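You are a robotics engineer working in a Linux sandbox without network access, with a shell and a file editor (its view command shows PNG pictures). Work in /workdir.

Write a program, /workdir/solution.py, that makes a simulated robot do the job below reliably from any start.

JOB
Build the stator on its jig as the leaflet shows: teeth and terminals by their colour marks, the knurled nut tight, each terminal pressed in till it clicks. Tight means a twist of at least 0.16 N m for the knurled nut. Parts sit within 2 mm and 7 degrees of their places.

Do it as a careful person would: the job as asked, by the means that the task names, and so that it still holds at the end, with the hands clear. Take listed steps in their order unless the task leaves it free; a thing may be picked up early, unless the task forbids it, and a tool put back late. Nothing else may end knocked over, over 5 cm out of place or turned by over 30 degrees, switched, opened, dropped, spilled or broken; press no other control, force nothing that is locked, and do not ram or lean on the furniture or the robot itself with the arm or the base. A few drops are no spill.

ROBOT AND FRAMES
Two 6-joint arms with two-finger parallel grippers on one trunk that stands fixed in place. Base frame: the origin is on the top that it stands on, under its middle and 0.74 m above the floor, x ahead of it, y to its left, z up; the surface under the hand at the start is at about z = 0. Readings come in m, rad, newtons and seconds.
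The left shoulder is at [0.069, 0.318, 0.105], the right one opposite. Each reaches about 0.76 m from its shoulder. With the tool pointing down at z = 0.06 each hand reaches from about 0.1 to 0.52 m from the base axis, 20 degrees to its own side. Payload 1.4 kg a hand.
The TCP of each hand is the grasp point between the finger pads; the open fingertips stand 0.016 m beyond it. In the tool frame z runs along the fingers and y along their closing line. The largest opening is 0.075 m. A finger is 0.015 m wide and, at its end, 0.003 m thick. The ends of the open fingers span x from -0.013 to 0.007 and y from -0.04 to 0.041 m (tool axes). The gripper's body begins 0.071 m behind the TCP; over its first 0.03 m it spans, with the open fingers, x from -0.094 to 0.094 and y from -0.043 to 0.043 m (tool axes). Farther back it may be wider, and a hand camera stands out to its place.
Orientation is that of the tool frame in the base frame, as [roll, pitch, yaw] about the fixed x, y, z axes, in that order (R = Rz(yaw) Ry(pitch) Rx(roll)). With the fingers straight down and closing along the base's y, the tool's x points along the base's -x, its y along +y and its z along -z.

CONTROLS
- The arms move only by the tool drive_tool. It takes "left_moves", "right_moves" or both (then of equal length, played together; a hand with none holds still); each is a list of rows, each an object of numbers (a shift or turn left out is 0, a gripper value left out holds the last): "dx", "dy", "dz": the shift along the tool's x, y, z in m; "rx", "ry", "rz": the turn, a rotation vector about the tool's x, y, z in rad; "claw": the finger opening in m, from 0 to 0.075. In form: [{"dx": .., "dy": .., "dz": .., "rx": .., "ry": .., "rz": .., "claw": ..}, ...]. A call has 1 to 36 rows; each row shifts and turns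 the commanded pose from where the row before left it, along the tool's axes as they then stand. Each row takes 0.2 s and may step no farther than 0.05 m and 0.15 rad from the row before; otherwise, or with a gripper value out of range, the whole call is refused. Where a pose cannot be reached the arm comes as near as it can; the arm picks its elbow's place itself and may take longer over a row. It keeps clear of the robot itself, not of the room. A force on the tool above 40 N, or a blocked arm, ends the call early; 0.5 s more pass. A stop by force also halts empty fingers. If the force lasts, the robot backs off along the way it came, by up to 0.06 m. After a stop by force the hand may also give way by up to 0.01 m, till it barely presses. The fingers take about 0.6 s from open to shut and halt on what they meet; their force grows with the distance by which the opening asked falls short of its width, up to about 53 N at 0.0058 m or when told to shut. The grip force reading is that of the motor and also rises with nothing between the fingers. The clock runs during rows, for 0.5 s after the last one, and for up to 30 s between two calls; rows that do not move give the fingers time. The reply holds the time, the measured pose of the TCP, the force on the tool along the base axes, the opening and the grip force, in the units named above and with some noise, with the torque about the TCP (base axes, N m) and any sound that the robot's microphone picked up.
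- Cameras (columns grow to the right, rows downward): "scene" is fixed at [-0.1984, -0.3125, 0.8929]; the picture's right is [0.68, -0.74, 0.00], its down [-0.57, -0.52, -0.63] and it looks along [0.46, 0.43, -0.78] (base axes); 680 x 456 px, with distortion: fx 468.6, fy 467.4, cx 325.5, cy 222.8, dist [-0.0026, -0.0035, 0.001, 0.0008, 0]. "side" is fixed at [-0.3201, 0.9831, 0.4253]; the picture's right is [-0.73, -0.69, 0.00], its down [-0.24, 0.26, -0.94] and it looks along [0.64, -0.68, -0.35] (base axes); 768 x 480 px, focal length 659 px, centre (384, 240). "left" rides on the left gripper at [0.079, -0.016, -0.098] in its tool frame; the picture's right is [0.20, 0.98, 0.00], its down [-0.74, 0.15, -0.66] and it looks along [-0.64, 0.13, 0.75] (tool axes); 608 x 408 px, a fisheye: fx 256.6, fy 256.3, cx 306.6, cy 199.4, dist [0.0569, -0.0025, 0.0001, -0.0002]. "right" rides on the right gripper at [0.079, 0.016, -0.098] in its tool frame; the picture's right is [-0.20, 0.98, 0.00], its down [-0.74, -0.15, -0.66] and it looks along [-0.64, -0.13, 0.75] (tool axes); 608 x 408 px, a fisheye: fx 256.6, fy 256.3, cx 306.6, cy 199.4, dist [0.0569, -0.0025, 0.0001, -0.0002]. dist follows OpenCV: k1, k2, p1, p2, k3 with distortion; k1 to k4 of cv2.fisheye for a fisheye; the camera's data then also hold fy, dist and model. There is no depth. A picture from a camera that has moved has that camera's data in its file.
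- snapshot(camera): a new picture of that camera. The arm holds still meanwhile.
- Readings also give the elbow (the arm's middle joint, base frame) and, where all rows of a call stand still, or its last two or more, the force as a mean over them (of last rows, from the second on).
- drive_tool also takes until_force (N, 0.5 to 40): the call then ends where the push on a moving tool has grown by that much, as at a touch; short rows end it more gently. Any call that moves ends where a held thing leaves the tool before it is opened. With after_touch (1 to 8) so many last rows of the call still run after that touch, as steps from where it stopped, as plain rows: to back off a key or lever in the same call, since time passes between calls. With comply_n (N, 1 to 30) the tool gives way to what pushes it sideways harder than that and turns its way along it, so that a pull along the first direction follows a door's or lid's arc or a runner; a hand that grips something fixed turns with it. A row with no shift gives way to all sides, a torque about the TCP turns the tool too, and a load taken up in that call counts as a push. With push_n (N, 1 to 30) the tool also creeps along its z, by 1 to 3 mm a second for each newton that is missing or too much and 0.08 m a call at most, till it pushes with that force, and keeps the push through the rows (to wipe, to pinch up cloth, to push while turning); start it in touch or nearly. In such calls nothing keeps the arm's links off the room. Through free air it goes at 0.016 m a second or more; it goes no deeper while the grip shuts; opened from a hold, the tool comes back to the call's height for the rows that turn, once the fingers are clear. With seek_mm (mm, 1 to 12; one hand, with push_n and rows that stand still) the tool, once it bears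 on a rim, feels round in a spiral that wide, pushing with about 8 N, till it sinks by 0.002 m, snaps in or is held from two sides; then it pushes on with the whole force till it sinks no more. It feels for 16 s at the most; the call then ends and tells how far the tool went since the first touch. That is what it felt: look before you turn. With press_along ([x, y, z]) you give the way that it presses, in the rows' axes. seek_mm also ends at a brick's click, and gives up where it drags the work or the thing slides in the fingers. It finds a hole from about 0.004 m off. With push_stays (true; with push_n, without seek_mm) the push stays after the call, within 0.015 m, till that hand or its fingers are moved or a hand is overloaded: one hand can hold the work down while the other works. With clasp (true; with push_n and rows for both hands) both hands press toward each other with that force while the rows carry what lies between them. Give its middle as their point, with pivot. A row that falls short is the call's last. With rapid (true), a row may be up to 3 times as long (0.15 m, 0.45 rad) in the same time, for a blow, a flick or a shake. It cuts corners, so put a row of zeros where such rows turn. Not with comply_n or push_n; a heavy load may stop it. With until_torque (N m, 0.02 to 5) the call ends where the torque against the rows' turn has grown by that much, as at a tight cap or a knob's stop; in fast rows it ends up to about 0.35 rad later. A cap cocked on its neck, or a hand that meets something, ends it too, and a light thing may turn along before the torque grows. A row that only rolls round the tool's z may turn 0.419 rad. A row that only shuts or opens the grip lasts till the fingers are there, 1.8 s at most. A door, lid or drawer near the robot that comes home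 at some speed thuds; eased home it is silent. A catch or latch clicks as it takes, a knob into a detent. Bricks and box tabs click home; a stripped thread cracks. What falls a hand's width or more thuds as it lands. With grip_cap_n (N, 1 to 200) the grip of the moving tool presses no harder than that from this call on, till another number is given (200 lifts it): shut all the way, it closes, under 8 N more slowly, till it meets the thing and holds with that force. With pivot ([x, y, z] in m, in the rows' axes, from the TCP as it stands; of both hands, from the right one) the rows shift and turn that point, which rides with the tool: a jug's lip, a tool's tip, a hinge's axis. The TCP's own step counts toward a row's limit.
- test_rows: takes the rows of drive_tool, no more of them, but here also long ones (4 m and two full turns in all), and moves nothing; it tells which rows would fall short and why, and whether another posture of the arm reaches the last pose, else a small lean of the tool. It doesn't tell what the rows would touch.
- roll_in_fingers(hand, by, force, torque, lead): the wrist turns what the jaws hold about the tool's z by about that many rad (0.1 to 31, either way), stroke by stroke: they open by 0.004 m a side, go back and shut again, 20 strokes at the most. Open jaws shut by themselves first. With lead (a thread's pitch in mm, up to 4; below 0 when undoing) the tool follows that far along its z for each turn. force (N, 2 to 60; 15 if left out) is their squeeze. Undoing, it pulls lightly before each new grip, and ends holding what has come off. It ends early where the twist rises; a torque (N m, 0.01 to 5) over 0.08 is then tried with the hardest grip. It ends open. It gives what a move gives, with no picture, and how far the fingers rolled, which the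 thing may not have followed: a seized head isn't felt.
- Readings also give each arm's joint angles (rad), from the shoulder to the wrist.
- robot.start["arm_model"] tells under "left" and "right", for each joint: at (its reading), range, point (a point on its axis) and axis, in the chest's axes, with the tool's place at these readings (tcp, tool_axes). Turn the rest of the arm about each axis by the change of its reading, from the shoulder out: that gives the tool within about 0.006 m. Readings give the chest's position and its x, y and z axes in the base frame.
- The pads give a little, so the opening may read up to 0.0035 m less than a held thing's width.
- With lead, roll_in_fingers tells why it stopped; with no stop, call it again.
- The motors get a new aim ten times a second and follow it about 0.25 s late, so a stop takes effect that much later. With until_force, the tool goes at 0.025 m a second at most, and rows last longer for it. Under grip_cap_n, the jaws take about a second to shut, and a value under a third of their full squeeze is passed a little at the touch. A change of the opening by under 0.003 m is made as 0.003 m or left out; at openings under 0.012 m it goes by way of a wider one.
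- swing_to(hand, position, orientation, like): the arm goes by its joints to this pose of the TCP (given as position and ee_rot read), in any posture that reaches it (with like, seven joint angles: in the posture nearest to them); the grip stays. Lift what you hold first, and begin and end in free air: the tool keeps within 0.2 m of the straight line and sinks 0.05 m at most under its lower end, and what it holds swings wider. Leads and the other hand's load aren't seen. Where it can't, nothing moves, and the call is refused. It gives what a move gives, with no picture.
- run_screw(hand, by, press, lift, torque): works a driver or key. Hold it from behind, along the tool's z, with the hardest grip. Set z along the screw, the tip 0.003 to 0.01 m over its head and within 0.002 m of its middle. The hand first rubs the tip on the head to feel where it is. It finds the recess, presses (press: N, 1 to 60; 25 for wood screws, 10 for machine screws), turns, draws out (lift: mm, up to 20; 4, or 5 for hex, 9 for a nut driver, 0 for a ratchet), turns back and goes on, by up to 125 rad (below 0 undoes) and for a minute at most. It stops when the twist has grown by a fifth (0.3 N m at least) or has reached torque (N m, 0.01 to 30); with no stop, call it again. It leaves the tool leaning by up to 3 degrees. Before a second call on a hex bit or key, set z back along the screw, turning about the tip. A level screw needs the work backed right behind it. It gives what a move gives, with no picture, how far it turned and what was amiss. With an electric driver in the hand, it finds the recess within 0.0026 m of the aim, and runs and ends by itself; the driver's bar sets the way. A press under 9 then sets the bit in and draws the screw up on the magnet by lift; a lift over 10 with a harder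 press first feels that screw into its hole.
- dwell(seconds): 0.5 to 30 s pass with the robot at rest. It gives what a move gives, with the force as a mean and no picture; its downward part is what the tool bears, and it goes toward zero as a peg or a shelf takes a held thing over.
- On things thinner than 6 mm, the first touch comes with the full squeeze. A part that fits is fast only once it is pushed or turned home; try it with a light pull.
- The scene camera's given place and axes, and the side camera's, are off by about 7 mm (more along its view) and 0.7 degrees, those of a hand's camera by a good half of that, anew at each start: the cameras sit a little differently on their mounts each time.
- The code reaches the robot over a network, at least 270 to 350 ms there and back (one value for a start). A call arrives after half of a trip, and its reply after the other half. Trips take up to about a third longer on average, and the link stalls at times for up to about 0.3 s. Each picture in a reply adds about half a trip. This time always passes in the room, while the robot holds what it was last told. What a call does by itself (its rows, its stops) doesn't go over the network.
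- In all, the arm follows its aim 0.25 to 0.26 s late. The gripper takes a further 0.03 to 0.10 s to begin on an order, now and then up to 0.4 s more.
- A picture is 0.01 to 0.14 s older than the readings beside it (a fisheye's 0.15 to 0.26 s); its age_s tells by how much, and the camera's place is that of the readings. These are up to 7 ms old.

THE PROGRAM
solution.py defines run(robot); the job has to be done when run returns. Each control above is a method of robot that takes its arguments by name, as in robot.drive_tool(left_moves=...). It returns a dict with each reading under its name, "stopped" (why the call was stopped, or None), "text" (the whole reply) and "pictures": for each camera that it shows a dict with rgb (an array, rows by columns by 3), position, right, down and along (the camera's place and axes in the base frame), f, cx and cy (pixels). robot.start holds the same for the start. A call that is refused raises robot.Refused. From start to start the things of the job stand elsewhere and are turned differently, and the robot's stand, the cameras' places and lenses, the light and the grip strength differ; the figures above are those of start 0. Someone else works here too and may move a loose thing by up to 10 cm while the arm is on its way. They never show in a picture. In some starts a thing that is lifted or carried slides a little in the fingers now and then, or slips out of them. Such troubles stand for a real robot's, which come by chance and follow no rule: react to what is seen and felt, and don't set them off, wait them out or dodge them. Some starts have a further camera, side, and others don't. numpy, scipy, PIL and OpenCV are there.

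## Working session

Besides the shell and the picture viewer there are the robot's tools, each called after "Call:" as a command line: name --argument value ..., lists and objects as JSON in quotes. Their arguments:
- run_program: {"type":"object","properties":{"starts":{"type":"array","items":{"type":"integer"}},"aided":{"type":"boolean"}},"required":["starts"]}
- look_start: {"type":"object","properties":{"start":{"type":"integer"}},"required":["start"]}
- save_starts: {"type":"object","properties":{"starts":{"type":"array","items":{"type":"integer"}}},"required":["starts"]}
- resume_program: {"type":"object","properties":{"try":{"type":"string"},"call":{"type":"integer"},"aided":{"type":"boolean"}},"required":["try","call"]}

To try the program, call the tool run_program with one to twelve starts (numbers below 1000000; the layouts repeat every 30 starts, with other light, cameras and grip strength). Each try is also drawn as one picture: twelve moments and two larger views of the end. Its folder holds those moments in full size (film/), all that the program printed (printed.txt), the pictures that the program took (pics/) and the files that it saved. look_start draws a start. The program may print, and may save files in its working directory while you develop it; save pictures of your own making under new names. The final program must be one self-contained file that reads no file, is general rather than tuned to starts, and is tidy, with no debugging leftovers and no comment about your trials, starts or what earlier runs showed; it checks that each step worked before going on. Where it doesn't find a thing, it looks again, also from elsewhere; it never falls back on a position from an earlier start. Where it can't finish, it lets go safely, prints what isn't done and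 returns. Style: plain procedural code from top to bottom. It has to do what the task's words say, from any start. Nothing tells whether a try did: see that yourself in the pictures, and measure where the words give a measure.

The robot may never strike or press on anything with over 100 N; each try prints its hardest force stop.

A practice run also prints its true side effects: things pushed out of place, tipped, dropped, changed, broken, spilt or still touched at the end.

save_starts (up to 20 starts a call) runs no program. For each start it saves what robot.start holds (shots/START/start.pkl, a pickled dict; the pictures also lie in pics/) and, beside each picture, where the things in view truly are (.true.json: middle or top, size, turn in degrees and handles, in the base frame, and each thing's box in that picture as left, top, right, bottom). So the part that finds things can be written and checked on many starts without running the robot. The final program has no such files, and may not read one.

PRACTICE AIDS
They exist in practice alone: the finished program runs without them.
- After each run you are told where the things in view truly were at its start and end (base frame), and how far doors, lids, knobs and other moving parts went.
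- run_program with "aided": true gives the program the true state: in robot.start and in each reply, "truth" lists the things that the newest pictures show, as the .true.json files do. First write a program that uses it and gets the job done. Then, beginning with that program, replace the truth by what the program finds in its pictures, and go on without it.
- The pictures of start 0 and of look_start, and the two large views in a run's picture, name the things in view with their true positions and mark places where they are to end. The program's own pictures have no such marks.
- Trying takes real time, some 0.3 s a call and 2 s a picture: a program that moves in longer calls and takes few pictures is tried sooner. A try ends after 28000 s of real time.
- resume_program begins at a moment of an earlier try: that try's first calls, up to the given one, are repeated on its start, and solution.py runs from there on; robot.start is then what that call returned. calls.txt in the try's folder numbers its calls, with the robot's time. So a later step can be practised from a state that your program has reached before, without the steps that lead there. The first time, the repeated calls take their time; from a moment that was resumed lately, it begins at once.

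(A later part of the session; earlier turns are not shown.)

```bash
cd /workdir; cat src/e_*.py
```

```text
# ---------------------------------------------------------------- finding the things

def lying(roll, height, pitch=0.0, anchor=0.03):
    """A long part on its side, turned by roll about its length, with the point at anchor along it over the origin."""
    return shift(z=height) @ ry(np.pi / 2 - pitch) @ rz(roll) @ shift(z=-anchor)


UPRIGHT = np.eye(4)[None]
TOOTH_SIDES = [(0.0, 0.0127), (np.pi, 0.0087), (1.84, 0.0094), (-1.84, 0.0094)]
FALLEN_TOOTH = np.array([lying(roll, height + abs(np.sin(pitch)) * (anchor if pitch > 0 else 0.06 - anchor), pitch, anchor)
                         for roll, height in TOOTH_SIDES for pitch in (0, 0.3, -0.3) for anchor in (0.005, 0.055)])
FALLEN_TERMINAL = lying(0, 0.006, anchor=0.019)
HOLSTERED_TERMINAL = shift(z=-0.008)    # standing in a hole of the holder

# how each kind may rest, its turns to try, what gives it away (a spot of its paint or round rims: height, radius), and the least proof
FLAT_SIGNS = [
    dict(kind='tray', rests=UPRIGHT, turns=around(36)[:18], spot=(0.012, 0.06), paint=DARK, unsure=0.008, guesses=4, proof=(0.5, 0.2), sure=1.0),
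    dict(kind='holder', rests=UPRIGHT, turns=around(36)[:18], spot=(0.015, 0.035), paint=PAPER, unsure=0.012, guesses=3, proof=(0.5, 0.2), sure=0.85)]
PART_SIGNS = [
    dict(kind='board', rests=UPRIGHT, turns=around(36), spot=(0.002, 0.065), paint=GREEN, unsure=0.006, proof=(0.5, 0.1)),
    dict(kind='sleeve', rests=UPRIGHT, turns=around(72)[:36], rims=[(0.03, 0.0527), (0.03, 0.059), (0, 0.059)], proof=(0.5, 0.1)),
    dict(kind='tooth', rests=UPRIGHT, turns=around(24), spot=(0.057, 0.007), guesses=5, proof=(0.55, 0.18)),
    dict(kind='nut', rests=UPRIGHT, turns=np.zeros(1), spot=(0.018, 0.012), paint=BRASS, proof=(0.6, 0.2)),
    dict(kind='tooth', rests=FALLEN_TOOTH, turns=around(36), spot=(0.012, 0.007), guesses=8, proof=(0.55, 0.22)),
    dict(kind='terminal', rests=HOLSTERED_TERMINAL[None], turns=np.zeros(1), spot=(0.026, 0.007), on=0.015, proof=(0.6, 0.22), sure=0.85),
    dict(kind='terminal', rests=FALLEN_TERMINAL[None], turns=around(24), spot=(0.006, 0.007), proof=(0.6, 0.22), sure=0.85),
    dict(kind='tooth', rests=FALLEN_TOOTH, turns=around(36), spot=(0.03, 0.007), guesses=8, proof=(0.55, 0.22)),
    dict(kind='terminal', rests=FALLEN_TERMINAL[None], turns=around(24), spot=(0.023, 0.007), proof=(0.6, 0.22), sure=0.85),
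    dict(kind='mandrel', rests=UPRIGHT, turns=np.zeros(1), rims=[(0.051, 0.029), (0, 0.029)], proof=(0.2, 0.15))]
TELLING = np.array([3, 3, 3, 1.5, 1.5, 1, 0.5, 1, 0.1, 1], np.float32)
FLAT = ('tray', 'holder')
CELL = 0.002
SURE = 0.62
TABLE = (0.34, 0.59)    # how far the table is searched, ahead of and beside the jig


def likeness(view):
    """For each material, how much each pixel looks like it (0 to 255)."""
    if 'likeness' not in view:
        image = cv2.GaussianBlur(view['image'], (0, 0), 0.7)
        chroma, level = (image @ np.array([1, np.exp(2j * np.pi / 3), np.exp(-2j * np.pi / 3)], np.complex64)), image.max(2)
        vivid = np.clip((np.abs(chroma) / (level + 20) - 0.1) / 0.18, 0, 1)
        layers = [vivid * np.exp(-(np.angle(chroma * np.exp(-1j * np.radians(hue), dtype=np.complex64)) / np.radians(width)) ** 4)
                  for hue, width in ((0, 13), (47, 12), (220, 35), (20, 17), (36, 11), (140, 40))]
        layers += [(1 - vivid) * np.clip((level - edge) / span, 0, 1) for edge, span in ((135, -45), (100, -30), (60, 30), (170, 25))]
        view['likeness'] = (255 * np.array(layers)).astype(np.uint8)
    return view['likeness']


def agreement(model, poses, views, mask='open'):
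    """For each pose, how well the colours in the pictures match the model's, and how many pixels of it show."""
    matched, shown = np.zeros((2, len(poses)))
    for view in views:
        T = (inv(view['camera']) @ poses).astype(np.float32)
        toward = -np.einsum('nji,nj->ni', T[:, :3, :3], apply(T, model['middle'][None])[:, 0])
        column, row = np.moveaxis(np.clip(project(apply(T, model['dots'].astype(np.float32))) + 0.5, 0, (607, 407)).astype(int), -1, 0)
        weight = model['shows'][(toward @ SIGHT_LINES.T).argmax(1)] * TELLING[model['paint']] * view[mask][row, column]
        weight *= LENS['f'] ** 2 / (toward ** 2).sum(1, keepdims=True)
        matched += (weight * likeness(view)[model['paint'], row, column]).sum(1) / 255
        shown += weight.sum(1)
    return matched / (shown + 20), shown


def from_above(views, cells, z, layer):
    """The mean over the pictures of some layer, laid on a level plane; near pictures count most."""
    total, weights = 0, 2.0
    for view in views:
        points = np.dstack([cells, np.full(cells.shape[:2], z)]).astype(np.float32)
        if (z, cells.shape) not in view['planes']:
            view['planes'][z, cells.shape] = project(apply(inv(view['camera']).astype(np.float32), points)).astype(np.float32)
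        uv = view['planes'][z, cells.shape]
        distance = ((points - view['camera'][:3, 3].astype(np.float32)) ** 2).sum(2)
        weight = cv2.erode(cv2.remap(view['free'], uv, None, cv2.INTER_NEAREST), None) * (distance < 0.3) / distance
        total, weights = total + weight * layer(view, uv), weights + weight
    return total / weights


def slopes(view, uv):
    """Edges as complex numbers that turn twice as fast as they do, so that light-to-dark counts like dark-to-light."""
    grey = cv2.remap(view['image'][..., 1].copy(), uv, None, cv2.INTER_LINEAR)
    slope = cv2.Sobel(grey, -1, 0, 1) + 1j * cv2.Sobel(grey, -1, 1, 0)
    return slope ** 2 / (np.abs(slope) ** 2 + 30 ** 2)


def hints(sign, colour, views, cells):
    """Places where a thing of this kind may be, the likeliest first."""
    if 'rims' in sign:
        offsets = np.tensordot([1, 1j], np.mgrid[-32:33, -32:33], 1) * CELL
        cue = 0
        for z, radius in sign['rims']:
            rim = np.exp(-((np.abs(offsets) - radius) / (1.3 * CELL)) ** 2)
            rim, edges = rim * np.exp(2j * np.angle(offsets)) / rim.sum(), from_above(views, cells, z, slopes)
            cue = cue + cv2.filter2D(edges.real, -1, rim.real) + cv2.filter2D(edges.imag, -1, rim.imag)
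    else:
        (z, radius), cells = sign['spot'], cells[::2, ::2]
        paint = sign.get('paint', colour)
        cue = from_above(views, cells, z, lambda view, uv: cv2.remap(likeness(view)[paint], uv, None, cv2.INTER_LINEAR) / np.float32(255))
        cue, wide = cv2.GaussianBlur(cue, (0, 0), radius / CELL / 4), int(2.2 * radius / CELL + 3)
        cue = cue - cv2.dilate(cv2.erode(cue, np.ones((wide, wide))), np.ones((wide + 8, wide + 8)))
    peaks = (cue >= cv2.dilate(cue, np.ones((5, 5)))) & (cue > 0.04)
    return cells[peaks][np.argsort(-cue[peaks])]


def best_views(views, point, count, mask='open'):
    """The nearest pictures that show a point."""
    patch = point + grid([-0.012, 0.012], [-0.012, 0.012], [0.0])
    showing = [v for v in views if sample(v[mask], pixels(v, patch)).sum() > 2.5 and norm(v['camera'][:3, 3] - point) < 0.6]
    return sorted(showing, key=lambda v: norm(v['camera'][:3, 3] - point))[:count]


def middle(thing):
    return apply(thing['pose'], thing['model']['middle'])


def gain(model, poses, views):
    """How many pixels each pose explains, less those that speak against it."""
    share, shown = agreement(model, poses, views, 'free')
    return (share - 0.3) * (shown if model['hull'].max() < 0.065 and model['hull'][:, 2].max() > 0.025 else shown > 0)


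def polish(model, pose, views, spread):
    """Improve a pose's gain by a narrowing random search."""
    rng, pivot = np.random.default_rng(0), shift(*apply(pose, model['middle']))
    best = np.zeros((1, 6))
    for size in (1.0, 0.7, 0.35):
        tries = np.r_[best, best[rng.integers(len(best), size=100)] + size * rng.standard_normal((100, 6)) * spread]
        poses = pivot @ twist(tries.T) @ inv(pivot) @ pose
        gains = gain(model, poses, views)
        best = tries[np.argsort(-gains)[:5]]
    return poses[gains.argmax()]


def neighbours(thing, reach=0.14):
    return [(t['model'], t['pose']) for t in THINGS if t is not thing and t['pose'] is not None and norm(middle(t) - middle(thing)) < reach]


def is_upright(pose):
    return pose[2, 2] > 0.95


def rivals(thing, views, thorough):
    """Other poses in which a thing looks much the same: turned round, end for end, or on another of its sides."""
    model, pose = thing['model'], thing['pose']
    about = pose @ shift(*model['middle'] * [1, 1, 1.1 if thing['kind'] == 'terminal' else 1])
    if is_upright(pose):
        turned = about @ rz(around(36)) @ inv(about) @ pose
        shares = agreement(model, turned, views)[0]
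        return unlike(turned, shares * (shares > shares[0] - 0.05) * np.r_[9, np.ones(35)], 2 if thing['kind'] in ('tooth', 'board') else 1, model)[1:]
    if thing['kind'] != 'tooth' or not thorough:
        return [] if thing['sure'] else [about @ rx(np.pi) @ inv(about) @ pose]
    centre, heading, pitch = apply(pose, np.array([0, 0, 0.03])), np.arctan2(pose[1, 2], pose[0, 2]), np.arcsin(pose[2, 2])
    places = [(way, shift(*centre[:2]) @ rz(heading + (way < 0) * np.pi)) for way in (1, -1)]
    flat = [place @ lying(roll, ground(centre[:2]) + height) for _, place in places for roll, height in TOOTH_SIDES]
    return flat + [place @ lying(roll, centre[2], way * pitch) for way, place in places for roll, _ in TOOTH_SIDES if abs(pitch) > 0.08]


def settle(thing, views, unsure=0.003, thorough=False):
    """Fit a resting thing, and its rivals, to the pictures. Gives the share of its borders and of its colours that match."""
    model, others = thing['model'], neighbours(thing)
    lean = 0.004 if is_upright(thing['pose']) else 0.06 if thing['kind'] == 'tooth' else 0.01
    spread = [unsure, unsure, 0.7 * unsure if thorough or lean > 0.05 else 0.0008, lean, lean, 0.1]
    fits = [fit(model, thing['pose'], views, spread, others=others)]
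    fits += [fit(model, pose, views, spread, others=others) for pose in rivals(dict(thing, pose=fits[0][0]), views, thorough)]
    shares = agreement(model, np.array([pose for pose, _ in fits]), views, 'free')[0]
    if thorough and len(fits) > 1: dbg('rivals', np.round([f[1] for f in fits], 2), shares.round(2))
    (thing['pose'], support), share = max(zip(fits, shares), key=lambda f: f[0][1] + 0.4 * f[1])
    return support, share


def blot(views, model, pose):
    """Mark the pixels that a known thing covers."""
    for view in views:
        if np.linalg.solve(view['camera'], pose[:, 3])[2] > 0:
            for corners in model['corners']:
                hull = cv2.convexHull(pixels(view, apply(pose, corners)).round().astype(np.int32))
                cv2.fillConvexPoly(view['free'], hull, 0)
                cv2.polylines(view['free'], [hull], True, 0, 2)


def find_things(views, centre, half):
    """Search a patch of the table, in these pictures, for every thing whose place isn't known."""
    axes = [np.arange(c - h, c + h, CELL) for c, h in zip(centre, half)]
    cells = grid(*axes).reshape(len(axes[0]), -1, 2)
    for view in views:
        view.update(free=view['open'].copy(), planes={})
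    blot(views, MARK_SPOTS, JIG['pose'])
    for thing in THINGS:
        if thing['pose'] is not None and thing['kind'] not in FLAT:
            blot(views, thing['model'], thing['pose'])
    for signs in (FLAT_SIGNS, PART_SIGNS):
        doubtful = []
        for sign in signs:
            for colour in (None, RED, YELLOW, BLUE):
                if missing(sign['kind'], colour):
                    doubtful += follow_hints(sign, colour, hints(sign, colour, views, cells), views)
        for finding in sorted(doubtful, key=lambda finding: -finding['merit']):
            accept(finding, views)
    for view in views:
        view['planes'] = {}


def unlike(poses, scores, count, model):
    """The best few poses that differ clearly from one another."""
    chosen, corners = [], apply(poses, model['hull'] - model['middle'])
    while len(chosen) < count and scores.max(initial=0) > 0:
        chosen.append(poses[scores.argmax()])
        scores = scores * (norm(corners - corners[scores.argmax()], axis=2).mean(1) > 0.009)
    return chosen


def has_room(thing):
    points = apply(thing['pose'], thing['model']['outer'])
    others = [other for other in surroundings() if (thing['kind'], other.get('kind')) != ('terminal', 'holder')]
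    return min(gap_to(others, points[None])[0], points[:, 2].min()) > -0.004


def best_pose_at(sign, thing, place, views):
    """The thing in its likeliest pose at a hinted place, with that pose's merit: 0 if the pictures don't bear it out."""
    model, near = thing['model'], best_views(views, place, 5, 'free')
    lean = 0.1 if len(sign['rests']) > 1 else 0.0
    spread = np.array([sign.get('unsure', 0.003)] * 2 + [lean / 50, lean, lean, 0.15])
    base = 0.0 if sign['kind'] in FLAT else sign.get('on') or ground(place[:2])
    turns = compose(rz(sign['turns']), sign['rests'])
    poses = shift(*place[:2], base) @ turns
    if not lean:
        first = polish(model, poses[gain(model, poses, near[:4]).argmax()], near[:4], spread)
        poses = np.r_[poses, shift(*(apply(first, model['middle']) - apply(turns, model['middle'][None])[:, 0])[:, :2].T, base) @ turns]
    guesses = np.array([polish(model, pose, near[:4], spread)
                        for pose in unlike(poses, gain(model, poses, near[:4]), sign.get('guesses', 1), model)]).reshape(-1, 4, 4)
    gains = gain(model, guesses, near) * (agreement(model, guesses, near, 'free')[0] > 0.9 * sign['proof'][0])
    best = dict(thing, merit=0.0)
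    for pose in unlike(guesses, gains * (gains > 0.55 * gains.max(initial=0)), 4, model):
        guess = dict(thing, pose=pose)
        support, share = settle(guess, near, sign.get('unsure', 0.003))
        TRACE.append((thing['name'], middle(guess), share, support, has_room(guess), len(near), np.degrees(np.arctan2(*guess['pose'][[1, 0], 0]))))
        if share > sign['proof'][0] and support > sign['proof'][1] and has_room(guess) and support + 0.4 * share > best['merit']:
            best = dict(guess, merit=support + 0.4 * share)
    return best


def ground(xy):
    """The height of the table, or of the flat thing on it, at a point."""
    flats = [JIG] + [t for t in THINGS if t['kind'] in FLAT and t['pose'] is not None]
    return max(0.0, *(1 - first_hit(t['model'], apply(inv(t['pose']), np.r_[xy, 1.0]), -t['pose'][2:3, :3])[1][0] for t in flats))


def missing(kind, colour):
    return [t for t in THINGS if t['pose'] is None and (t['kind'], t['colour']) == (kind, colour)]


def accept(finding, views):
    """Give a missing thing the pose that was found, if there is still room for it."""
    for thing in missing(finding['kind'], finding['colour'])[:1]:
        if finding['merit'] and has_room(finding):
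            thing['pose'], thing['merit'] = finding['pose'], finding['merit']
            blot(views if thing['kind'] not in FLAT else [], thing['model'], thing['pose'])


def follow_hints(sign, colour, places, views):
    """Look for the missing things of one kind at these places. Sure findings are accepted at once, doubtful ones given back."""
    height, doubtful = (sign.get('rims') or [sign.get('spot')])[0][0], []
    places = [np.r_[xy, max(height, ground(xy) + 0.005)] for xy in places[:40]]
    for place in [p for p in places if gap_to(FIXTURES, p[None, None])[0] > 0][:3 * len(missing(sign['kind'], colour)) + 5]:
        for thing in missing(sign['kind'], colour)[:1]:
            doubtful.append(best_pose_at(sign, thing, place, views))
            if doubtful[-1]['merit'] > sign.get('sure', SURE):
                accept(doubtful.pop(), views)
    return doubtful


def find_leaflet(views, jig):
    """The leaflet stands behind the jig and leans back: its pose, from its white lower edge."""
    xs, ys = np.arange(0.38, 0.66, 0.003), jig[1, 3] + np.arange(-0.4, 0.4, 0.003)
    cells = grid(xs, ys).reshape(len(xs), -1, 2)
    for view in views:
        view.update(free=view['open'], planes={})
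    white = from_above(views, cells, 0.004, lambda view, uv: cv2.remap(likeness(view)[PAPER], uv, None, cv2.INTER_LINEAR) / 255)
    tries = grid(np.arange(0.42, 0.6, 0.003), jig[1, 3] + np.arange(-0.15, 0.15, 0.006), np.radians(np.arange(-16, 17, 2)))
    poses = shift(tries[:, 0], tries[:, 1]) @ rz(tries[:, 2])
    sheet = grid([0.004, 0.01], np.linspace(-0.205, 0.205, 30), [0.0])
    beside = np.r_[sheet * [-1, 1, 1], np.tile(grid([0.004, 0.01], [-0.225, -0.218, 0.218, 0.225], [0.0]), (2, 1))]
    inside, outside = (sample(white, ((apply(poses, p)[..., :2] - cells[0, 0]) / 0.003)[..., ::-1]).sum(1) for p in (sheet, beside))
    return poses[(inside - outside).argmax()] if (inside - outside).max() > 15 else None


def list_things():
    def add(kind, colour, model, count=1):
        name = kind if colour is None else f'{COLOUR_NAMES[colour]} {kind}'
        THINGS.extend(dict(name=name, kind=kind, colour=colour, model=model, pose=None, near=None, merit=0.0, sure=False, fitted=False, tight=False, turned=0.0, failures=0, shunned=[]) for _ in range(count))

    for colour in (RED, YELLOW, BLUE):
        add('tooth', colour, tooth(colour), 4)
        add('terminal', colour, terminal(colour))
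    for kind, model in (('sleeve', sleeve()), ('mandrel', mandrel()), ('board', board()), ('nut', nut())):
        add(kind, None, model)
    add('tray', None, part([(box(-54.5, 54.5, 68.6, 0, 12), DARK)], 3 * MM), 2)
    add('holder', None, part([(box(-20, 20, 55, 0, 15), PAPER)], 2 * MM))


SPOTS = [(rod(4.5, 24, 24.4, x / MM, y / MM, 16), colour) for (x, y, _), colour in zip(MARKS, MARK_COLOURS)]
MARK_SPOTS = shape(SPOTS)
JIG = dict(model=shape([(box(-84, 84, 84, 0, 10), STEEL), (rod(72, 10, 24, sides=48), METAL)], 3 * MM), pose=None)
LEAFLET = dict(model=shape([([(x, y, z) for x, z in ((0, 0), (95, 305), (200, 0)) for y in (-216, 216)], PAPER)], 10 * MM), pose=None)
TRACE = []
```

```bash
cd /workdir; cat src/c_*.py src/d_*.py
```

```text
# ---------------------------------------------------------------- pictures

LENS = {}
ERROR = {hand: np.zeros(17) for hand in SIDE}    # joint offsets, camera mount, shift and lean of the arm's foot
WHITE = {hand: np.ones(3, np.float32) for hand in SIDE}


def project(X):
    r = np.hypot(X[..., 0], X[..., 1]) + 1e-12
    angle = np.arctan2(r, X[..., 2])
    k, a2 = LENS['dist'], angle * angle
    scale = angle * (1 + a2 * (k[0] + a2 * (k[1] + a2 * (k[2] + a2 * k[3])))) / r
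    return np.stack([LENS['f'] * X[..., 0] * scale + LENS['cx'], LENS['fy'] * X[..., 1] * scale + LENS['cy']], -1)


def unproject(uv):
    x, y = (uv[..., 0] - LENS['cx']) / LENS['f'], (uv[..., 1] - LENS['cy']) / LENS['fy']
    k, bent = LENS['dist'], np.hypot(x, y) + 1e-12
    angle = bent
    for _ in range(8):
        a2 = angle * angle
        angle = bent / (1 + a2 * (k[0] + a2 * (k[1] + a2 * (k[2] + a2 * k[3]))))
    return np.stack([x / bent * np.sin(angle), y / bent * np.sin(angle), np.cos(angle)], -1)


def mount(hand, error=None):
    """The hand camera in the tool frame."""
    s = SIDE[hand]
    T = shift(0.0787, -0.0162 * s, -0.0979)
    axes = np.array([[0.2027 * s, 0.9792, 0], [-0.739, 0.153 * s, -0.656], [-0.6425, 0.133 * s, 0.7545]])
    T[:3, :3] = Rotation.from_matrix(axes.T).as_matrix()
    return T @ twist((ERROR[hand] if error is None else error)[6:12])


def foot_error(hand, error):
    return foot(hand) @ twist([*error[12:17], 0]) @ inv(foot(hand))


def tool_pose(hand, q, error=None):
    """Where the tool truly is at these joint readings."""
    error = ERROR[hand] if error is None else error
    return foot_error(hand, error) @ forward(hand, q + error[:6])


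def joints_for(hand, T):
    """The joint readings at which the tool truly has this pose."""
    return inverse(hand, inv(foot_error(hand, ERROR[hand])) @ T) - ERROR[hand][:6]


def pixels(view, points):
    return project(apply(inv(view['camera']), points))


def sample(image, uv, how=cv2.INTER_LINEAR):
    flat = np.resize(uv.reshape(-1, 2).astype(np.float32), (uv.size // 2048 + 1, 1024, 2))
    values = cv2.remap(image, flat, None, how, borderMode=cv2.BORDER_CONSTANT)
    return values.reshape(-1, *image.shape[2:])[:uv.size // 2].reshape(uv.shape[:-1] + image.shape[2:])


# ---------------------------------------------------------------- fitting a shape to the edges in pictures

def edge_channels():
    """For each pair of materials, the colour direction in which their border shows; zero where only brightness tells."""
    chroma = TINT - TINT.mean(1, keepdims=True)
    W = chroma[:, None] - chroma[None]
    off_copper = unit(np.cross([1, 1, 1], TINT[COPPER]))
    for a in (RED, YELLOW):
        for b in (COPPER, BRASS):
            W[a, b] = off_copper * np.sign(off_copper @ W[a, b])
            W[b, a] = -W[a, b]
    W[YELLOW, BRASS], W[BRASS, YELLOW] = TINT[YELLOW] - TINT[BRASS], TINT[BRASS] - TINT[YELLOW]
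    W[DARK, METAL], W[DARK, BACKGROUND], W[METAL, DARK] = -1, -1, 1
    return unit(W)


CHANNEL = edge_channels()
PIXEL_STEP = 0.25


def outline(model, eye):
    """The visible borders of a shape: points, outward directions, lengths and the materials on both sides."""
    points, along, left, right = model['edges'].transpose(1, 0, 2)
    rays = points - eye
    rim = ((rays * left).sum(1) < 0) != ((rays * right).sum(1) < 0)
    points, along, rays = points[rim], along[rim], rays[rim]
    out = np.cross(along, unit(rays))
    length = norm(out, axis=1)
    out = unit(out) * np.sign((out * (left + right)[rim]).sum(1))[:, None]
    nudge = out * norm(rays, axis=1)[:, None]
    inside, outside = first_hit(model, eye, rays - 0.0002 * nudge)[0], first_hit(model, eye, rays + 0.0016 * nudge)[0]
    inner, outer = model['material'][inside], model['material'][outside]
    keep = (inside == model['owner'][rim]) & (inner != outer)
    return points[keep], out[keep], length[keep], inner[keep], outer[keep]


def edge_profiles(model, pose, view, spread, pivot, others, slip=0.0):
    """Edge strength across each visible border, and how the border moves with a change of pose about the pivot."""
    to_camera = inv(view['camera']) @ pose
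    points, out, length, inner, outer = outline(model, inv(to_camera)[:3, 3])
    X = apply(to_camera, points)
    uv = project(X)
    seen = sample(view['open'], uv) > 0.99
    for other, place in others:
        T = inv(place) @ view['camera']
        seen[seen] = first_hit(other, T[:3, 3], (X[seen] + 0.5 * MM * out[seen] @ to_camera[:3, :3].T) @ T[:3, :3].T)[1] > 0.995
    if seen.sum() < 8:
        return None
    X, uv, out, length = X[seen], uv[seen], out[seen] @ to_camera[:3, :3].T, length[seen]
    across = unit(project(X + 1e-4 * out) - uv)
    pull = np.stack([((project(X + 1e-5 * e) - uv) * across).sum(1) / 1e-5 for e in np.eye(3)], 1)
    frame = inv(view['camera']) @ pivot
    pull, arm = pull @ frame[:3, :3], (X - frame[:3, 3]) @ frame[:3, :3]
    J = np.c_[pull, np.cross(arm, pull)]
    reach = np.ceil(np.clip(2.5 * norm(J * spread, axis=1).max(), 3, 40))
    offsets = np.arange(-reach - 1, reach + 1.01, PIXEL_STEP)
    colour = sample(view['image'], (uv + slip)[:, None] + offsets[:, None] * across[:, None], cv2.INTER_CUBIC)
    change, channel = colour[:, :-8] - colour[:, 8:], CHANNEL[inner[seen], outer[seen]]
    strength = np.where(channel.any(1)[:, None], np.maximum(np.einsum('nsk,nk->ns', change, channel), 0), np.abs(change.mean(2)))
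    weight = np.minimum(length * LENS['f'] / norm(X, axis=1), 4.0)
    return dict(J=J, strength=strength, offsets=offsets[4:-4], weight=weight, uv=uv, across=across)


def edge_score(p, moves, blur, most):
    """The edge strength under the borders, for each of several moves of them (in pixels, across each border)."""
    every = slice(None, None, 1 + len(p['J']) // most)
    soft = cv2.GaussianBlur(np.tanh(p['strength'][every] / 25).astype(np.float32), (25, 1), blur / PIXEL_STEP)
    index = np.clip((moves[0] @ moves[1][every].T - p['offsets'][0]) / PIXEL_STEP + 0.5, 0, soft.shape[1] - 1)
    return soft[np.arange(len(soft)), index.astype(int)] @ p['weight'][every] * every.step


def coarse_step(profiles, spread, room):
    """The change of pose that lays the borders on the strongest edges, by a narrowing random search."""
    rng = np.random.default_rng(0)
    best, size = np.zeros((1, 6)), 1.2
    for blur in (1.5, 1.0, 0.6, 0.4):
        tries = np.r_[best, best[rng.integers(len(best), size=500)] + size * rng.standard_normal((500, 6))]
        score = -0.004 * ((tries + room) ** 2).sum(1) * sum(p['weight'].sum() for p in profiles)
        score += sum(edge_score(p, (tries * spread, p['J']), blur, 500 // len(profiles)) for p in profiles)
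        best, size = tries[np.argsort(-score)[:12]], size * 0.4
    return best[0] * spread


def best_slip(p):
    """The small shift in the picture that makes up for that camera's own error."""
    tries = grid(*[np.arange(-2.5, 2.6, 0.5)] * 2)
    return tries[(edge_score(p, (tries, p['across']), 0.6, 200) - 0.004 * p['weight'].sum() * (tries ** 2).sum(1)).argmax()]


def nearest_edges(p, width):
    """For each border point, the offset of the best edge near it and the trust in that edge."""
    strength, rows = p['strength'], np.arange(len(p['J']))
    peak = (strength[:, 1:-1] >= strength[:, :-2]) & (strength[:, 1:-1] > strength[:, 2:])
    i = (strength[:, 1:-1] * peak * np.exp(-0.5 * (p['offsets'][1:-1] / width) ** 2)).argmax(1) + 1
    a, b, c = strength[rows, i - 1], strength[rows, i], strength[rows, i + 1]
    offset = p['offsets'][i] + PIXEL_STEP * np.clip(0.5 * (a - c) / np.minimum(a - 2 * b + c, -1e-6), -1, 1)
    return offset, np.clip((b * peak[rows, i - 1] - 4) / 16, 0, 1) / (1 + (offset / (0.6 * width)) ** 2)


def fit(model, pose, views, spread, pivot=None, others=(), search=2):
    """Fit a pose to the pictures. spread: how unsure it is along and about the pivot's axes.
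    Gives the pose and the share of its borders that lie on an edge."""
    pivot = shift(*apply(pose, model['skin']).mean(0)) if pivot is None else pivot
    spread, total, slips = np.array(spread, float) + 1e-7, np.zeros(6), np.zeros((len(views), 2))
    stiffness = 1e9 if len(views) == 1 else 2.0
    for stage in ['search'] * search + ['slip'] * (len(views) > 1) + [1.2, 0.8]:
        place = pivot @ twist(total) @ inv(pivot) @ pose
        unsure = spread * (0.4 if total.any() else 1.0) * (stage == 'search')
        profiles = [edge_profiles(model, place, v, unsure, pivot @ shift(*total[:3]), others, slip) for v, slip in zip(views, slips)]
        profiles, seen = [p for p in profiles if p], [i for i, p in enumerate(profiles) if p]
        if not profiles:
            return pose, 0.0
        if stage == 'search':
            total = total + coarse_step(profiles, unsure, total / spread)
        elif stage == 'slip':
            slips[seen] = [best_slip(p) for p in profiles]
        else:
            found = [nearest_edges(p, stage) for p in profiles]
            firm, now = np.r_[1 / spread ** 2, np.full(2 * len(seen), stiffness)], np.r_[total, slips[seen].ravel()]
            A = np.c_[np.concatenate([p['J'] for p in profiles]), block_diag(*[p['across'] for p in profiles])]
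            offset, trust, weight = np.concatenate([(*f, p['weight']) for f, p in zip(found, profiles)], axis=1)
            step = np.zeros(len(now))
            for _ in range(3):
                w = trust * weight / (1 + ((offset - A @ step) / stage) ** 2)
                step = np.linalg.solve(A.T @ (A * w[:, None]) + np.diag(firm), A.T @ (w * offset) - firm * now)
            total, slips[seen] = (now + step)[:6], (now + step)[6:].reshape(-1, 2)
    return pivot @ twist(total) @ inv(pivot) @ pose, trust @ weight / weight.sum()


# ---------------------------------------------------------------- the jig, and the arms' errors measured on it

JIG_TOP = 0.024
POCKET_ANGLES = np.radians(15 + 30 * np.arange(12))
MARK_COLOURS = np.array([YELLOW, BLUE, BLUE, RED, RED, YELLOW] * 2)
MARKS = 0.065 * np.c_[np.cos(POCKET_ANGLES), np.sin(POCKET_ANGLES), np.zeros(12)] + [0, 0, JIG_TOP + 0.4 * MM]
TIP = [(6.7, 0, 15.7), (6.7, 2.8, 15.7), (-4.1, 0, 15.7), (-4.1, 2.8, 15.7), (-31.4, 0, -14), (-31.4, 2.8, -14), (7, 0, -14), (7, 7.8, -14)]
ROOT = [(8, 0, -14), (8, 8, -14), (-32, 0, -14), (-32, 4, -14), (8, 0, -62), (8, 24, -48), (8, 24, -62), (-75, 0, -55), (-75, 20, -55)]


def fingers(opening, parts=(TIP, ROOT)):
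    return [(np.array(part) * [1, s, 1] + [0, s * opening / MM / 2, 0], DARK) for part in parts for s in (1, -1)]


def open_pixels(hand, opening):
    """1 where the camera looks past its own gripper."""
    mask = np.zeros((408, 608), np.uint8)
    cv2.circle(mask, (round(LENS['cx']), round(LENS['cy'])), 296, 1, -1)
    mask[:2], mask[:, :2], mask[:, -2:], mask[292:] = 0, 0, 0, 0
    for corners, _ in fingers(opening):
        points = np.concatenate([corners + (np.roll(corners, k, 0) - corners) * share for k in range(1, 5) for share in (0, 0.5)])
        cv2.fillConvexPoly(mask, cv2.convexHull(project(apply(inv(mount(hand)), points * MM)).round().astype(np.int32)), 0)
    return cv2.erode(mask, np.ones((5, 5), np.uint8)).astype(np.float32)


def develop(view):
    """Bring a picture up to date with the calibration: true camera pose, colour balance, mask."""
    view['tool'] = tool_pose(view['hand'], view['joints'])
    view['camera'] = view['tool'] @ mount(view['hand'])
    view['image'] = view['rgb'].astype(np.float32) * WHITE[view['hand']]
    view['open'] = open_pixels(view['hand'], view['opening'])
    view['free'] = view['open']
    view.pop('likeness', None)
    return view


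def make_view(hand, picture, opening):
    LENS.update({key: float(picture[key]) for key in ('f', 'fy', 'cx', 'cy')}, dist=[float(k) for k in picture['dist']])
    camera = shift(*picture['position'])
    camera[:3, :3] = Rotation.from_matrix(np.array([picture['right'], picture['down'], picture['along']]).T).as_matrix()
    joints = inverse(hand, camera @ inv(mount(hand, np.zeros(17))))
    return develop(dict(hand=hand, rgb=picture['rgb'], joints=joints, opening=opening))


def on_plane(view, uv, z):
    eye, rays = view['camera'][:3, 3], unproject(uv) @ view['camera'][:3, :3].T
    return eye + rays * ((z - eye[2]) / np.minimum(rays[..., 2], -1e-3))[..., None]


def colour_spots(image):
    """Small round spots of red, yellow or blue: colour, column, row."""
    r, g, b = np.moveaxis(image, -1, 0) / (image.max(-1) + 15)
    spots = []
    for colour, level in enumerate((r - np.maximum(g, b) - abs(g - b), np.minimum(r, g) - b - abs(r - g) / 2, (b - r) / 2)):
        _, labels, stats, _ = cv2.connectedComponentsWithStats((level > 0.14).astype(np.uint8))
        for label, (x, y, w, h, area) in enumerate(stats):
            if 6 < area < 700 and area > 0.5 * w * h and 1 < x < 606 - w and 1 < y < 406 - h:
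                rows, columns = np.mgrid[y - 2:y + h + 2, x - 2:x + w + 2]
                patch = level[rows, columns]
                weight = np.clip(1.6 * patch / np.percentile(patch[labels[rows, columns] == label], 80) - 0.3, 0, 1)
                spots.append((colour, np.average(columns, weights=weight), np.average(rows, weights=weight)))
    return np.array(spots).reshape(-1, 3)


def find_marks(view):
    """The jig's ring of colour marks in a picture: the jig's pose to the camera, which marks show, and where."""
    spots = colour_spots(view['image'])
    points = on_plane(view, spots[:, 1:], JIG_TOP)
    pairs = (spots[:, :1] == MARK_COLOURS) & (norm(points - view['camera'][:3, 3], axis=1) < 0.7)[:, None]
    if pairs.sum() < 8:
        return None
    guesses = []
    for heading in np.radians([0, -15, 15, -30, 30]):
        middles = (points[:, None] - apply(rz(heading), MARKS))[pairs]
        votes = np.exp(-((middles[:, None] - middles) ** 2).sum(-1) / 0.009 ** 2).sum(1)
        guesses += [(v - abs(heading), shift(*m) @ rz(heading)) for v, m in zip(votes, middles)]
    for _, guess in sorted(guesses, key=lambda g: -g[0])[:12:3]:
        jig = inv(view['camera']) @ guess
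        scale = LENS['f'] / norm(jig[:3, 3])
        for tolerance in (0.013 * scale, 0.007 * scale, 2.0, 0.7):
            gaps = norm(project(apply(jig, MARKS))[:, None] - spots[:, 1:], axis=2) + 1e3 * (MARK_COLOURS[:, None] != spots[:, 0])
            shown, uv = gaps.min(1) < tolerance, spots[gaps.argmin(1), 1:]
            if shown.sum() < (5 if tolerance > 2 else 8):
                break
            step = least_squares(lambda x: np.r_[(project(apply(jig @ twist(x), MARKS)) - uv)[shown].ravel(), x[3:] * tolerance],
                                 np.zeros(6), loss='soft_l1', f_scale=0.1 * tolerance)
            jig = jig @ twist(step.x)
        else:
            if (view['camera'] @ jig)[2, 2] > 0.98 and np.std(step.fun) < 0.16:
                return dict(jig=jig, shown=shown, uv=uv)
    return None


def measure_fingertips(hand, views):
    """Where the tool frame lies to the camera, from the outline of the open fingers."""
    camera = mount(hand, np.zeros(17))
    rows, columns = np.mgrid[:408, :608]
    tips = (unproject(np.dstack([columns, rows])) @ camera[:3, :3].T @ [0.090, 0, 0.072] > 0).astype(np.float32)
    backlit = np.sort([v['image'] for v in views], axis=0)[-2]
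    view = dict(camera=camera, image=backlit, open=tips)
    pose, support = fit(shape(fingers(views[0]['opening'], [TIP])), np.eye(4), [view], [0.003, 0.003, 0.006, 0.005, 0.005, 0.008], camera)
    return inv(camera) @ pose, support


def calibrate(views, tools):
    """Find both arms' errors and the jig's pose from the pictures of its marks."""
    seen = {hand: [v for v in views if v['hand'] == hand and v.get('marks')] for hand in SIDE}
    firmness = np.r_[[10, 15, 20, 6, 8, 8], [60] * 3, [50] * 3, [60] * 3, [30, 20]]
    pads = np.array([[0, 0.0375, 0.01], [0, -0.0375, 0.01]])

    def misfit(x):
        jig, parts = shift(x[0], x[1]) @ rz(x[2]), []
        for hand, error in zip(SIDE, x[3:].reshape(2, -1)):
            parts += [error * firmness, 3000 * (apply(inv(mount(hand, error)), pads) - apply(tools[hand], pads))]
            if seen[hand]:
                cameras = tool_pose(hand, np.array([v['joints'] for v in seen[hand]]), error) @ mount(hand, error)
                gaps = project(apply(inv(cameras) @ jig, MARKS)) - [v['marks']['uv'] for v in seen[hand]]
                parts.append(gaps[np.array([v['marks']['shown'] for v in seen[hand]])])
        return np.concatenate([p.ravel() for p in parts])

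    guesses = np.array([v['camera'] @ v['marks']['jig'] for hand in SIDE for v in seen[hand]])
    first = np.r_[np.median(guesses[:, :2, 3], axis=0), np.median(np.arctan2(guesses[:, 1, 0], guesses[:, 0, 0])), np.zeros(34)]
    result = least_squares(misfit, first, loss='soft_l1', max_nfev=25)
    ERROR.update(zip(SIDE, result.x[3:].reshape(2, -1)))
    return shift(*result.x[:2]) @ rz(result.x[2]), float(np.sqrt(np.mean(result.fun ** 2)))


def balance_colours(views, jig):
    """Scale each camera's colours so that the table comes out a neutral grey."""
    table = apply(jig, grid(np.linspace(-0.15, 0.18, 20), np.linspace(-0.5, 0.5, 50), [0.0]))
    for hand in SIDE:
        shades = []
        for view in views:
            if view['hand'] == hand:
                uv = pixels(view, table)
                shades.append(sample(view['rgb'], uv)[sample(view['open'], uv) > 0.99])
        WHITE[hand] = (140 / np.median(np.concatenate(shades), axis=0)).astype(np.float32)
```

```bash
cd /workdir; grep -l "left the tool" runs/*/debug.txt; grep -h -B6 -A3 "left the tool" runs/03*/debug.txt | cut -c1-220 | head -80; echo; grep -H MISHAP runs/03[0-2]*/debug.txt | cut -c1-150 | head -70
```

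```text
runs/013_start9/debug.txt
runs/032_start6/debug.txt
runs/032_start7/debug.txt
runs/032_start8/debug.txt
[191]    home [-1.3  0.3 -2.8]
[192]    home [ 0.3  1.5 -1. ]
[193] rivals [0.4  0.38 0.33 0.15 0.12 0.28 0.32 0.11 0.11] [0.84 0.84 0.52 0.84 0.61 0.78 0.73 0.47 0.34]
[193] inspect red tooth 0.397 0.842 (-1.2 -1.7 1.0 | -0.3 0.5 -0.8)
[193] grip off (-1.2 0.7 -1.3 | -1.1 -0.6 0.5)
[194] shut 0.016 54.1
[195]   call drive_tool left {} t 385.2 F [-0.5, 1.6, 0.3] w 0.0 {'stopped': 'stopped in row 3 (left hand): the held thing left the tool; the commanded pose is now the measured one', 'stopped in row 3 (left hand)': 'the 
[195] MISHAP the red tooth has slipped out of the fingers
[198]    travel left -0.9 (-1.6 0.2 -0.6 | -0.3 -0.4 0.1) [ 2.  4. -2. -3.  4.  1.]
[199]    travel right 10.0 (-0.9 -0.8 0.4 | -0.2 0.3 0.1) [ -7.  14. -11.   3.   1.  -0.]
--
[337]    home [-0.2  1.   0.6]
[338] rivals [0.72 0.4  0.68 0.17 0.15 0.34 0.46 0.13 0.17] [0.63 0.62 0.63 0.33 0.1  0.57 0.51 0.   0.39]
[338] inspect blue tooth 0.724 0.632 (-0.4 -0.9 0.5 | 0.3 0.3 0.2)
[338] grip off (-0.4 -0.1 0.0 | -0.2 -0.5 -0.4)
[339] shut 0.025 58.0
[341] load 0 [0.63 0.63] [0.71 0.71] (-0.5 -0.5 -0.0 | -0.2 0.2 0.3)
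[342]   call drive_tool right {} t 626.8 F [-0.8, 0.5, -0.3] w 0.0 {'stopped': 'stopped in row 3 (right hand): the held thing left the tool; the commanded pose is now the measured one', 'stopped in row 3 (right hand)': '
[342] MISHAP the blue tooth has slipped out of the fingers
[345]    travel right 0.8 (8.7 -0.0 -1.9 | 0.1 2.2 0.2) [-3.  4. -1.  3.  1.  2.]
[347]    travel right 3.8 (-0.3 2.1 0.9 | -0.4 0.2 -0.3) [ 3.  8.  1.  1. -6.  3.]
--
[256]    home [-0.9 -0.5  0.1]
[257] rivals [0.45 0.2  0.15 0.18 0.45 0.14 0.19 0.32 0.15] [0.88 0.56 0.44 0.56 0.88 0.34 0.4  0.72 0.53]
[257] inspect yellow tooth 0.449 0.882 (-0.7 -0.5 0.1 | -0.8 -0.1 0.8)
[257] grip off (0.3 -1.0 0.3 | 1.1 -0.9 -0.5)
[258] shut 0.021 51.2
[260] load 0 [0.05 0.06] [0.12 0.13] (-0.0 -0.1 0.0 | 1.2 -0.0 0.0)
[261]   call drive_tool right {} t 502.2 F [0.1, -0.5, -0.5] w 0.0 {'stopped': 'stopped in row 1 (right hand): the held thing left the tool; the commanded pose is now the measured one', 'stopped in row 1 (right hand)': '
[261] MISHAP the yellow tooth has slipped out of the fingers
[264]    travel right 0.5 (-2.2 1.2 -2.8 | -0.5 -0.8 0.0) [ -1.   1. -10.   4.  -2.  -3.]
[265]    travel left 10.0 (2.9 -2.5 1.2 | -0.2 0.2 0.4) [ 16. -11.  19.  -9.   5.   0.]

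runs/031_start2/debug.txt:[801] MISHAP the yellow terminal doesn't go in
runs/031_start2/debug.txt:[929] MISHAP the yellow terminal doesn't go in
runs/032_start10/debug.txt:[130] MISHAP there is no way to take a red tooth
runs/032_start10/debug.txt:[144] MISHAP the red tooth isn't where it was seen
runs/032_start10/debug.txt:[157] MISHAP the red tooth isn't where it was seen
runs/032_start10/debug.txt:[170] MISHAP the red tooth isn't where it was seen
runs/032_start10/debug.txt:[180] MISHAP there is no way to take a red tooth
runs/032_start10/debug.txt:[190] MISHAP there is no way to take a red tooth
runs/032_start10/debug.txt:[203] MISHAP the red tooth isn't where it was seen
runs/032_start10/debug.txt:[216] MISHAP the red tooth isn't where it was seen
runs/032_start10/debug.txt:[229] MISHAP the red tooth isn't where it was seen
runs/032_start10/debug.txt:[242] MISHAP the red tooth isn't where it was seen
runs/032_start10/debug.txt:[255] MISHAP the red tooth isn't where it was seen
runs/032_start10/debug.txt:[268] MISHAP the red tooth isn't where it was seen
runs/032_start4/debug.txt:[725] MISHAP the red terminal isn't where it was seen
runs/032_start6/debug.txt:[155] MISHAP the red tooth isn't where it was seen
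runs/032_start6/debug.txt:[166] MISHAP the red tooth lies otherwise than it seemed
runs/032_start6/debug.txt:[176] MISHAP the fingers missed the red tooth
runs/032_start6/debug.txt:[179] MISHAP the red tooth lies otherwise than it seemed
runs/032_start6/debug.txt:[182] MISHAP the red tooth lies otherwise than it seemed
runs/032_start6/debug.txt:[195] MISHAP the red tooth has slipped out of the fingers
runs/032_start6/debug.txt:[208] MISHAP the red tooth lies otherwise than it seemed
runs/032_start6/debug.txt:[218] MISHAP the fingers missed the red tooth
runs/032_start6/debug.txt:[221] MISHAP the red tooth lies otherwise than it seemed
runs/032_start6/debug.txt:[231] MISHAP the fingers missed the red tooth
runs/032_start6/debug.txt:[240] MISHAP the fingers missed the red tooth
runs/032_start6/debug.txt:[252] MISHAP the fingers missed the red tooth
runs/032_start7/debug.txt:[342] MISHAP the blue tooth has slipped out of the fingers
runs/032_start7/debug.txt:[610] MISHAP the blue terminal isn't where it was seen
runs/032_start8/debug.txt:[261] MISHAP the yellow tooth has slipped out of the fingers
runs/032_start8/debug.txt:[412] MISHAP the blue tooth isn't where it was seen
runs/032_start8/debug.txt:[421] MISHAP there is no way to take a blue tooth
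runs/032_start8/debug.txt:[431] MISHAP the blue tooth lies otherwise than it seemed
runs/032_start8/debug.txt:[557] MISHAP the board isn't where it was seen
runs/032_start8/debug.txt:[730] MISHAP there is no way to take a blue terminal
runs/032_start8/debug.txt:[741] MISHAP there is no way to take a blue terminal
runs/032_start8/debug.txt:[752] MISHAP there is no way to take a blue terminal
runs/032_start8/debug.txt:[763] MISHAP there is no way to take a blue terminal
runs/032_start8/debug.txt:[774] MISHAP there is no way to take a blue terminal
runs/032_start8/debug.txt:[785] MISHAP there is no way to take a blue terminal
runs/032_start8/debug.txt:[796] MISHAP there is no way to take a blue terminal
runs/032_start8/debug.txt:[807] MISHAP there is no way to take a blue terminal
runs/032_start8/debug.txt:[818] MISHAP there is no way to take a blue terminal
runs/032_start8/debug.txt:[829] MISHAP there is no way to take a blue terminal
runs/032_start8/debug.txt:[840] MISHAP there is no way to take a blue terminal
runs/032_start8/debug.txt:[851] MISHAP there is no way to take a blue terminal
```

```bash
cd /workdir; for f in t58.py t59.py t60.py t56.py; do echo "--- $f"; cat $f; done; cat dev/data.py
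```

```text
--- t58.py
exec(open('dev/data.py').read())
def pin(js):
    d=json.load(open(js)); T=shift(*d['position']); T[:3,:3]=np.array([d['right'],d['down'],d['along']]).T
    return T,d
ims=[]
for n,cam in ((20,'side'),(20,'scene')):
    f=f'shots/{n}/pics/000_{cam}'
    if not os.path.exists(f+'.png'): f=f'start0/pics/000_{cam}'
    im=cv2.imread(f+'.png'); T,d=pin(f+'.json'); Z=2.5
    im=cv2.resize(im,None,fx=Z,fy=Z,interpolation=cv2.INTER_CUBIC)
    def px(P):
        X=apply(inv(T),P); return (X[:,:2]/X[:,2:]*d['f']+[d['cx'],d['cy']]+0.5)*Z
    for b in robot_fixtures():
        P=outline(shape([(c/MM,DARK) for c in b['model']['corners']],3*MM),(inv(b['pose'])@T)[:3,3])[0]
        for p in px(apply(b['pose'],P)).astype(int): cv2.circle(im,tuple(p),1,(0,255,0),-1)
    for p in ([0,0,0.08],[0.06,0.3,0.08] if cam=='side' else [0.06,-0.3,0.08]):
        x,y=px(np.array([p]))[0].astype(int); ims.append(cv2.copyMakeBorder(im,230,230,230,230,0)[y:y+460,x:x+460])
sheet(ims,2)
--- t59.py
exec(open('dev/data.py').read())
def why(t,room=ELBOW_ROOM):
    G=usable_grips(t); hv=shift(z=np.array([HOVER,HOVER/2,0])); out=[]
    for lim in (0,10,20,35):
        rows=[]
        for yaw in {0,lim,-lim,lim//2,-lim//2}:
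          for roll in {0,min(lim,20),-min(lim,20),min(lim,20)//2,-min(lim,20)//2}:
            T=t['pose']@G['tool']; c=shift(*apply(T,np.array([[0,0,0.011]]))[:,0].T)
            ax=unit(np.cross(T[:,:3,1],[0,0,1]))
            T=c@rz(np.radians(yaw))@twist(np.r_[np.zeros((3,len(T))),ax.T*np.radians(roll)])@inv(c)@T
            for h in SIDE:
                q=joints_for(h,hv[:,None]@T); ok=ease(q).min(0)>0.03
                for g in np.nonzero(ok)[0]:
                    gap=clearance(h,q[:,g],G['width'][g]+room,surroundings(t),floor=-0.006).min()
                    rows.append((min(gap,ease(q[:,g]).min()/10),f"{h[0]}{g} y{yaw} r{roll} e{ease(q[:,g]).min():.2f} g{gap*1e3:.1f} tilt{np.degrees(np.arccos(-T[g,2,2])):.0f}"))
        rows.sort(reverse=True); out.append(f'{lim}: {sum(r[0]>0.0015 for r in rows)} '+'; '.join(r for _,r in rows[:2]))
        if sum(r[0]>0.004 for r in rows)>3: break
    return '\n     '.join(out)
for f in sorted(glob.glob('data/fail_*.state')):
    restore(pickle.load(open(f,'rb'))); tag=f.split('_')[1]; t=loose(' '.join(f[:-6].split('_')[2:]))[0]
    if t['kind']=='terminal' and is_upright(t['pose']): continue
    print(tag,t['name'],middle(t).round(3),'\n    ',why(t))
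--- t60.py
exec(open('dev/data.py').read())
list_things(); t=THINGS[0]; L=list_grips('tooth'); G=usable_grips(t); print(len(L),len(G['cost']))
for i,(T,w,f) in enumerate(zip(G['tool'],G['width'],G['final'])): print(i,'F'*int(f),round(w*1e3,1),'z',T[:3,2].round(1),'x',T[:3,0].round(1),end=' | ') if i in (0,5,10,24,37,50,60,70,75,76,79,87,88,97,106,107,116,117,125,126) else 0
--- t56.py
# planner test
exec(open('dev/data.py').read())
def sim(name):
    out=''
    for k in range(6):
        things=loose(name); goals,lead,_=goals_for(things[0])
        p=choose_step(things,goals,lead) if 'choose_step' in globals() else plan(things,goals,lead)
        if p is None:
            t=things[0]; pickle.dump(state(),open('data/fail_%s_%s.state'%(TAG,name.replace(' ','_')),'wb'))
            out+='FAIL'+str([(middle(t).round(3).tolist(),'up' if is_upright(t['pose']) else 'lying') for t in things]); p=dict(thing=t,target=goals[0],final=True)
        else:
            out+=('' if p['thing']['name']==name else '['+p['thing']['name']+']')+p['hand'][0]+('' if is_upright(p['thing']['pose']) or 'term' in name else '_')+(str(p['grip'][1]) if not p['final'] else '')+('!' if p['room']<0.0119 else '')+('~%d'%round(np.degrees(norm(untwist(p['skew'])[3:]))) if norm(untwist(p['skew']))>0.01 else '')
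        p['thing']['pose']=p['target']
        if p['final']: p['thing']['fitted']=True; return out
    return out+'LOOP'
def jiggle():
    j=float(os.environ.get('J',0)); rng=np.random.default_rng(int(os.environ.get('SEED',0)))
    X=shift(*rng.normal(0,j*0.006,2))@rz(rng.normal(0,j*0.015))
    X=shift(*JIG['pose'][:2,3])@X@shift(*-JIG['pose'][:2,3])
    JIG['pose']=X@JIG['pose']; LEAFLET['pose']=X@LEAFLET['pose']
    for t in THINGS:
        if t['pose'] is not None: t['pose']=shift(*rng.normal(0,j*0.001,3)*[1,1,0.5])@X@t['pose']

for f in choose(sys.argv[1:]) if sys.argv[1] not in 'ab' else [f for i,f in enumerate({os.path.basename(f)[:2]:f for f in DATA}.values()) if i%2=='ab'.index(sys.argv[1])]:
    load_found(f); jiggle(); TAG=os.path.basename(f)[:2]; t0=time.process_time(); o=[]
    for name in ORDER:
        while loose(name): o.append(('' if 'tooth' in name else name[0].upper()+':')+sim(name))
    print(TAG,round(time.process_time()-t0),' '.join(o))
exec(open('/workdir/dev/showlog.py').read())
def dbg(*a): pass
DATA=sorted(glob.glob('/workdir/data/??_*[0-9].pkl'))
def load(f):
    D=pickle.load(open(f,'rb')); ERROR.update(D['E']); WHITE.update(D['W']); JIG['pose']=D['jig']
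    V=[make_view(*p) for p in D['pics']]
    if not THINGS: list_things()
    for t in THINGS: t.update(pose=None,merit=0.0,fitted=False,sure=False,shunned=[],near=None)
    return V,D
def load_found(f):
    S=pickle.load(open(f[:-4]+'.found','rb')); restore(S)
def choose(args):
    if len(args)==1 and args[0] in 'ab': return DATA['ab'.index(args[0])::2]
    return [f for f in DATA if any(os.path.basename(f).startswith(a) for a in args)]
```

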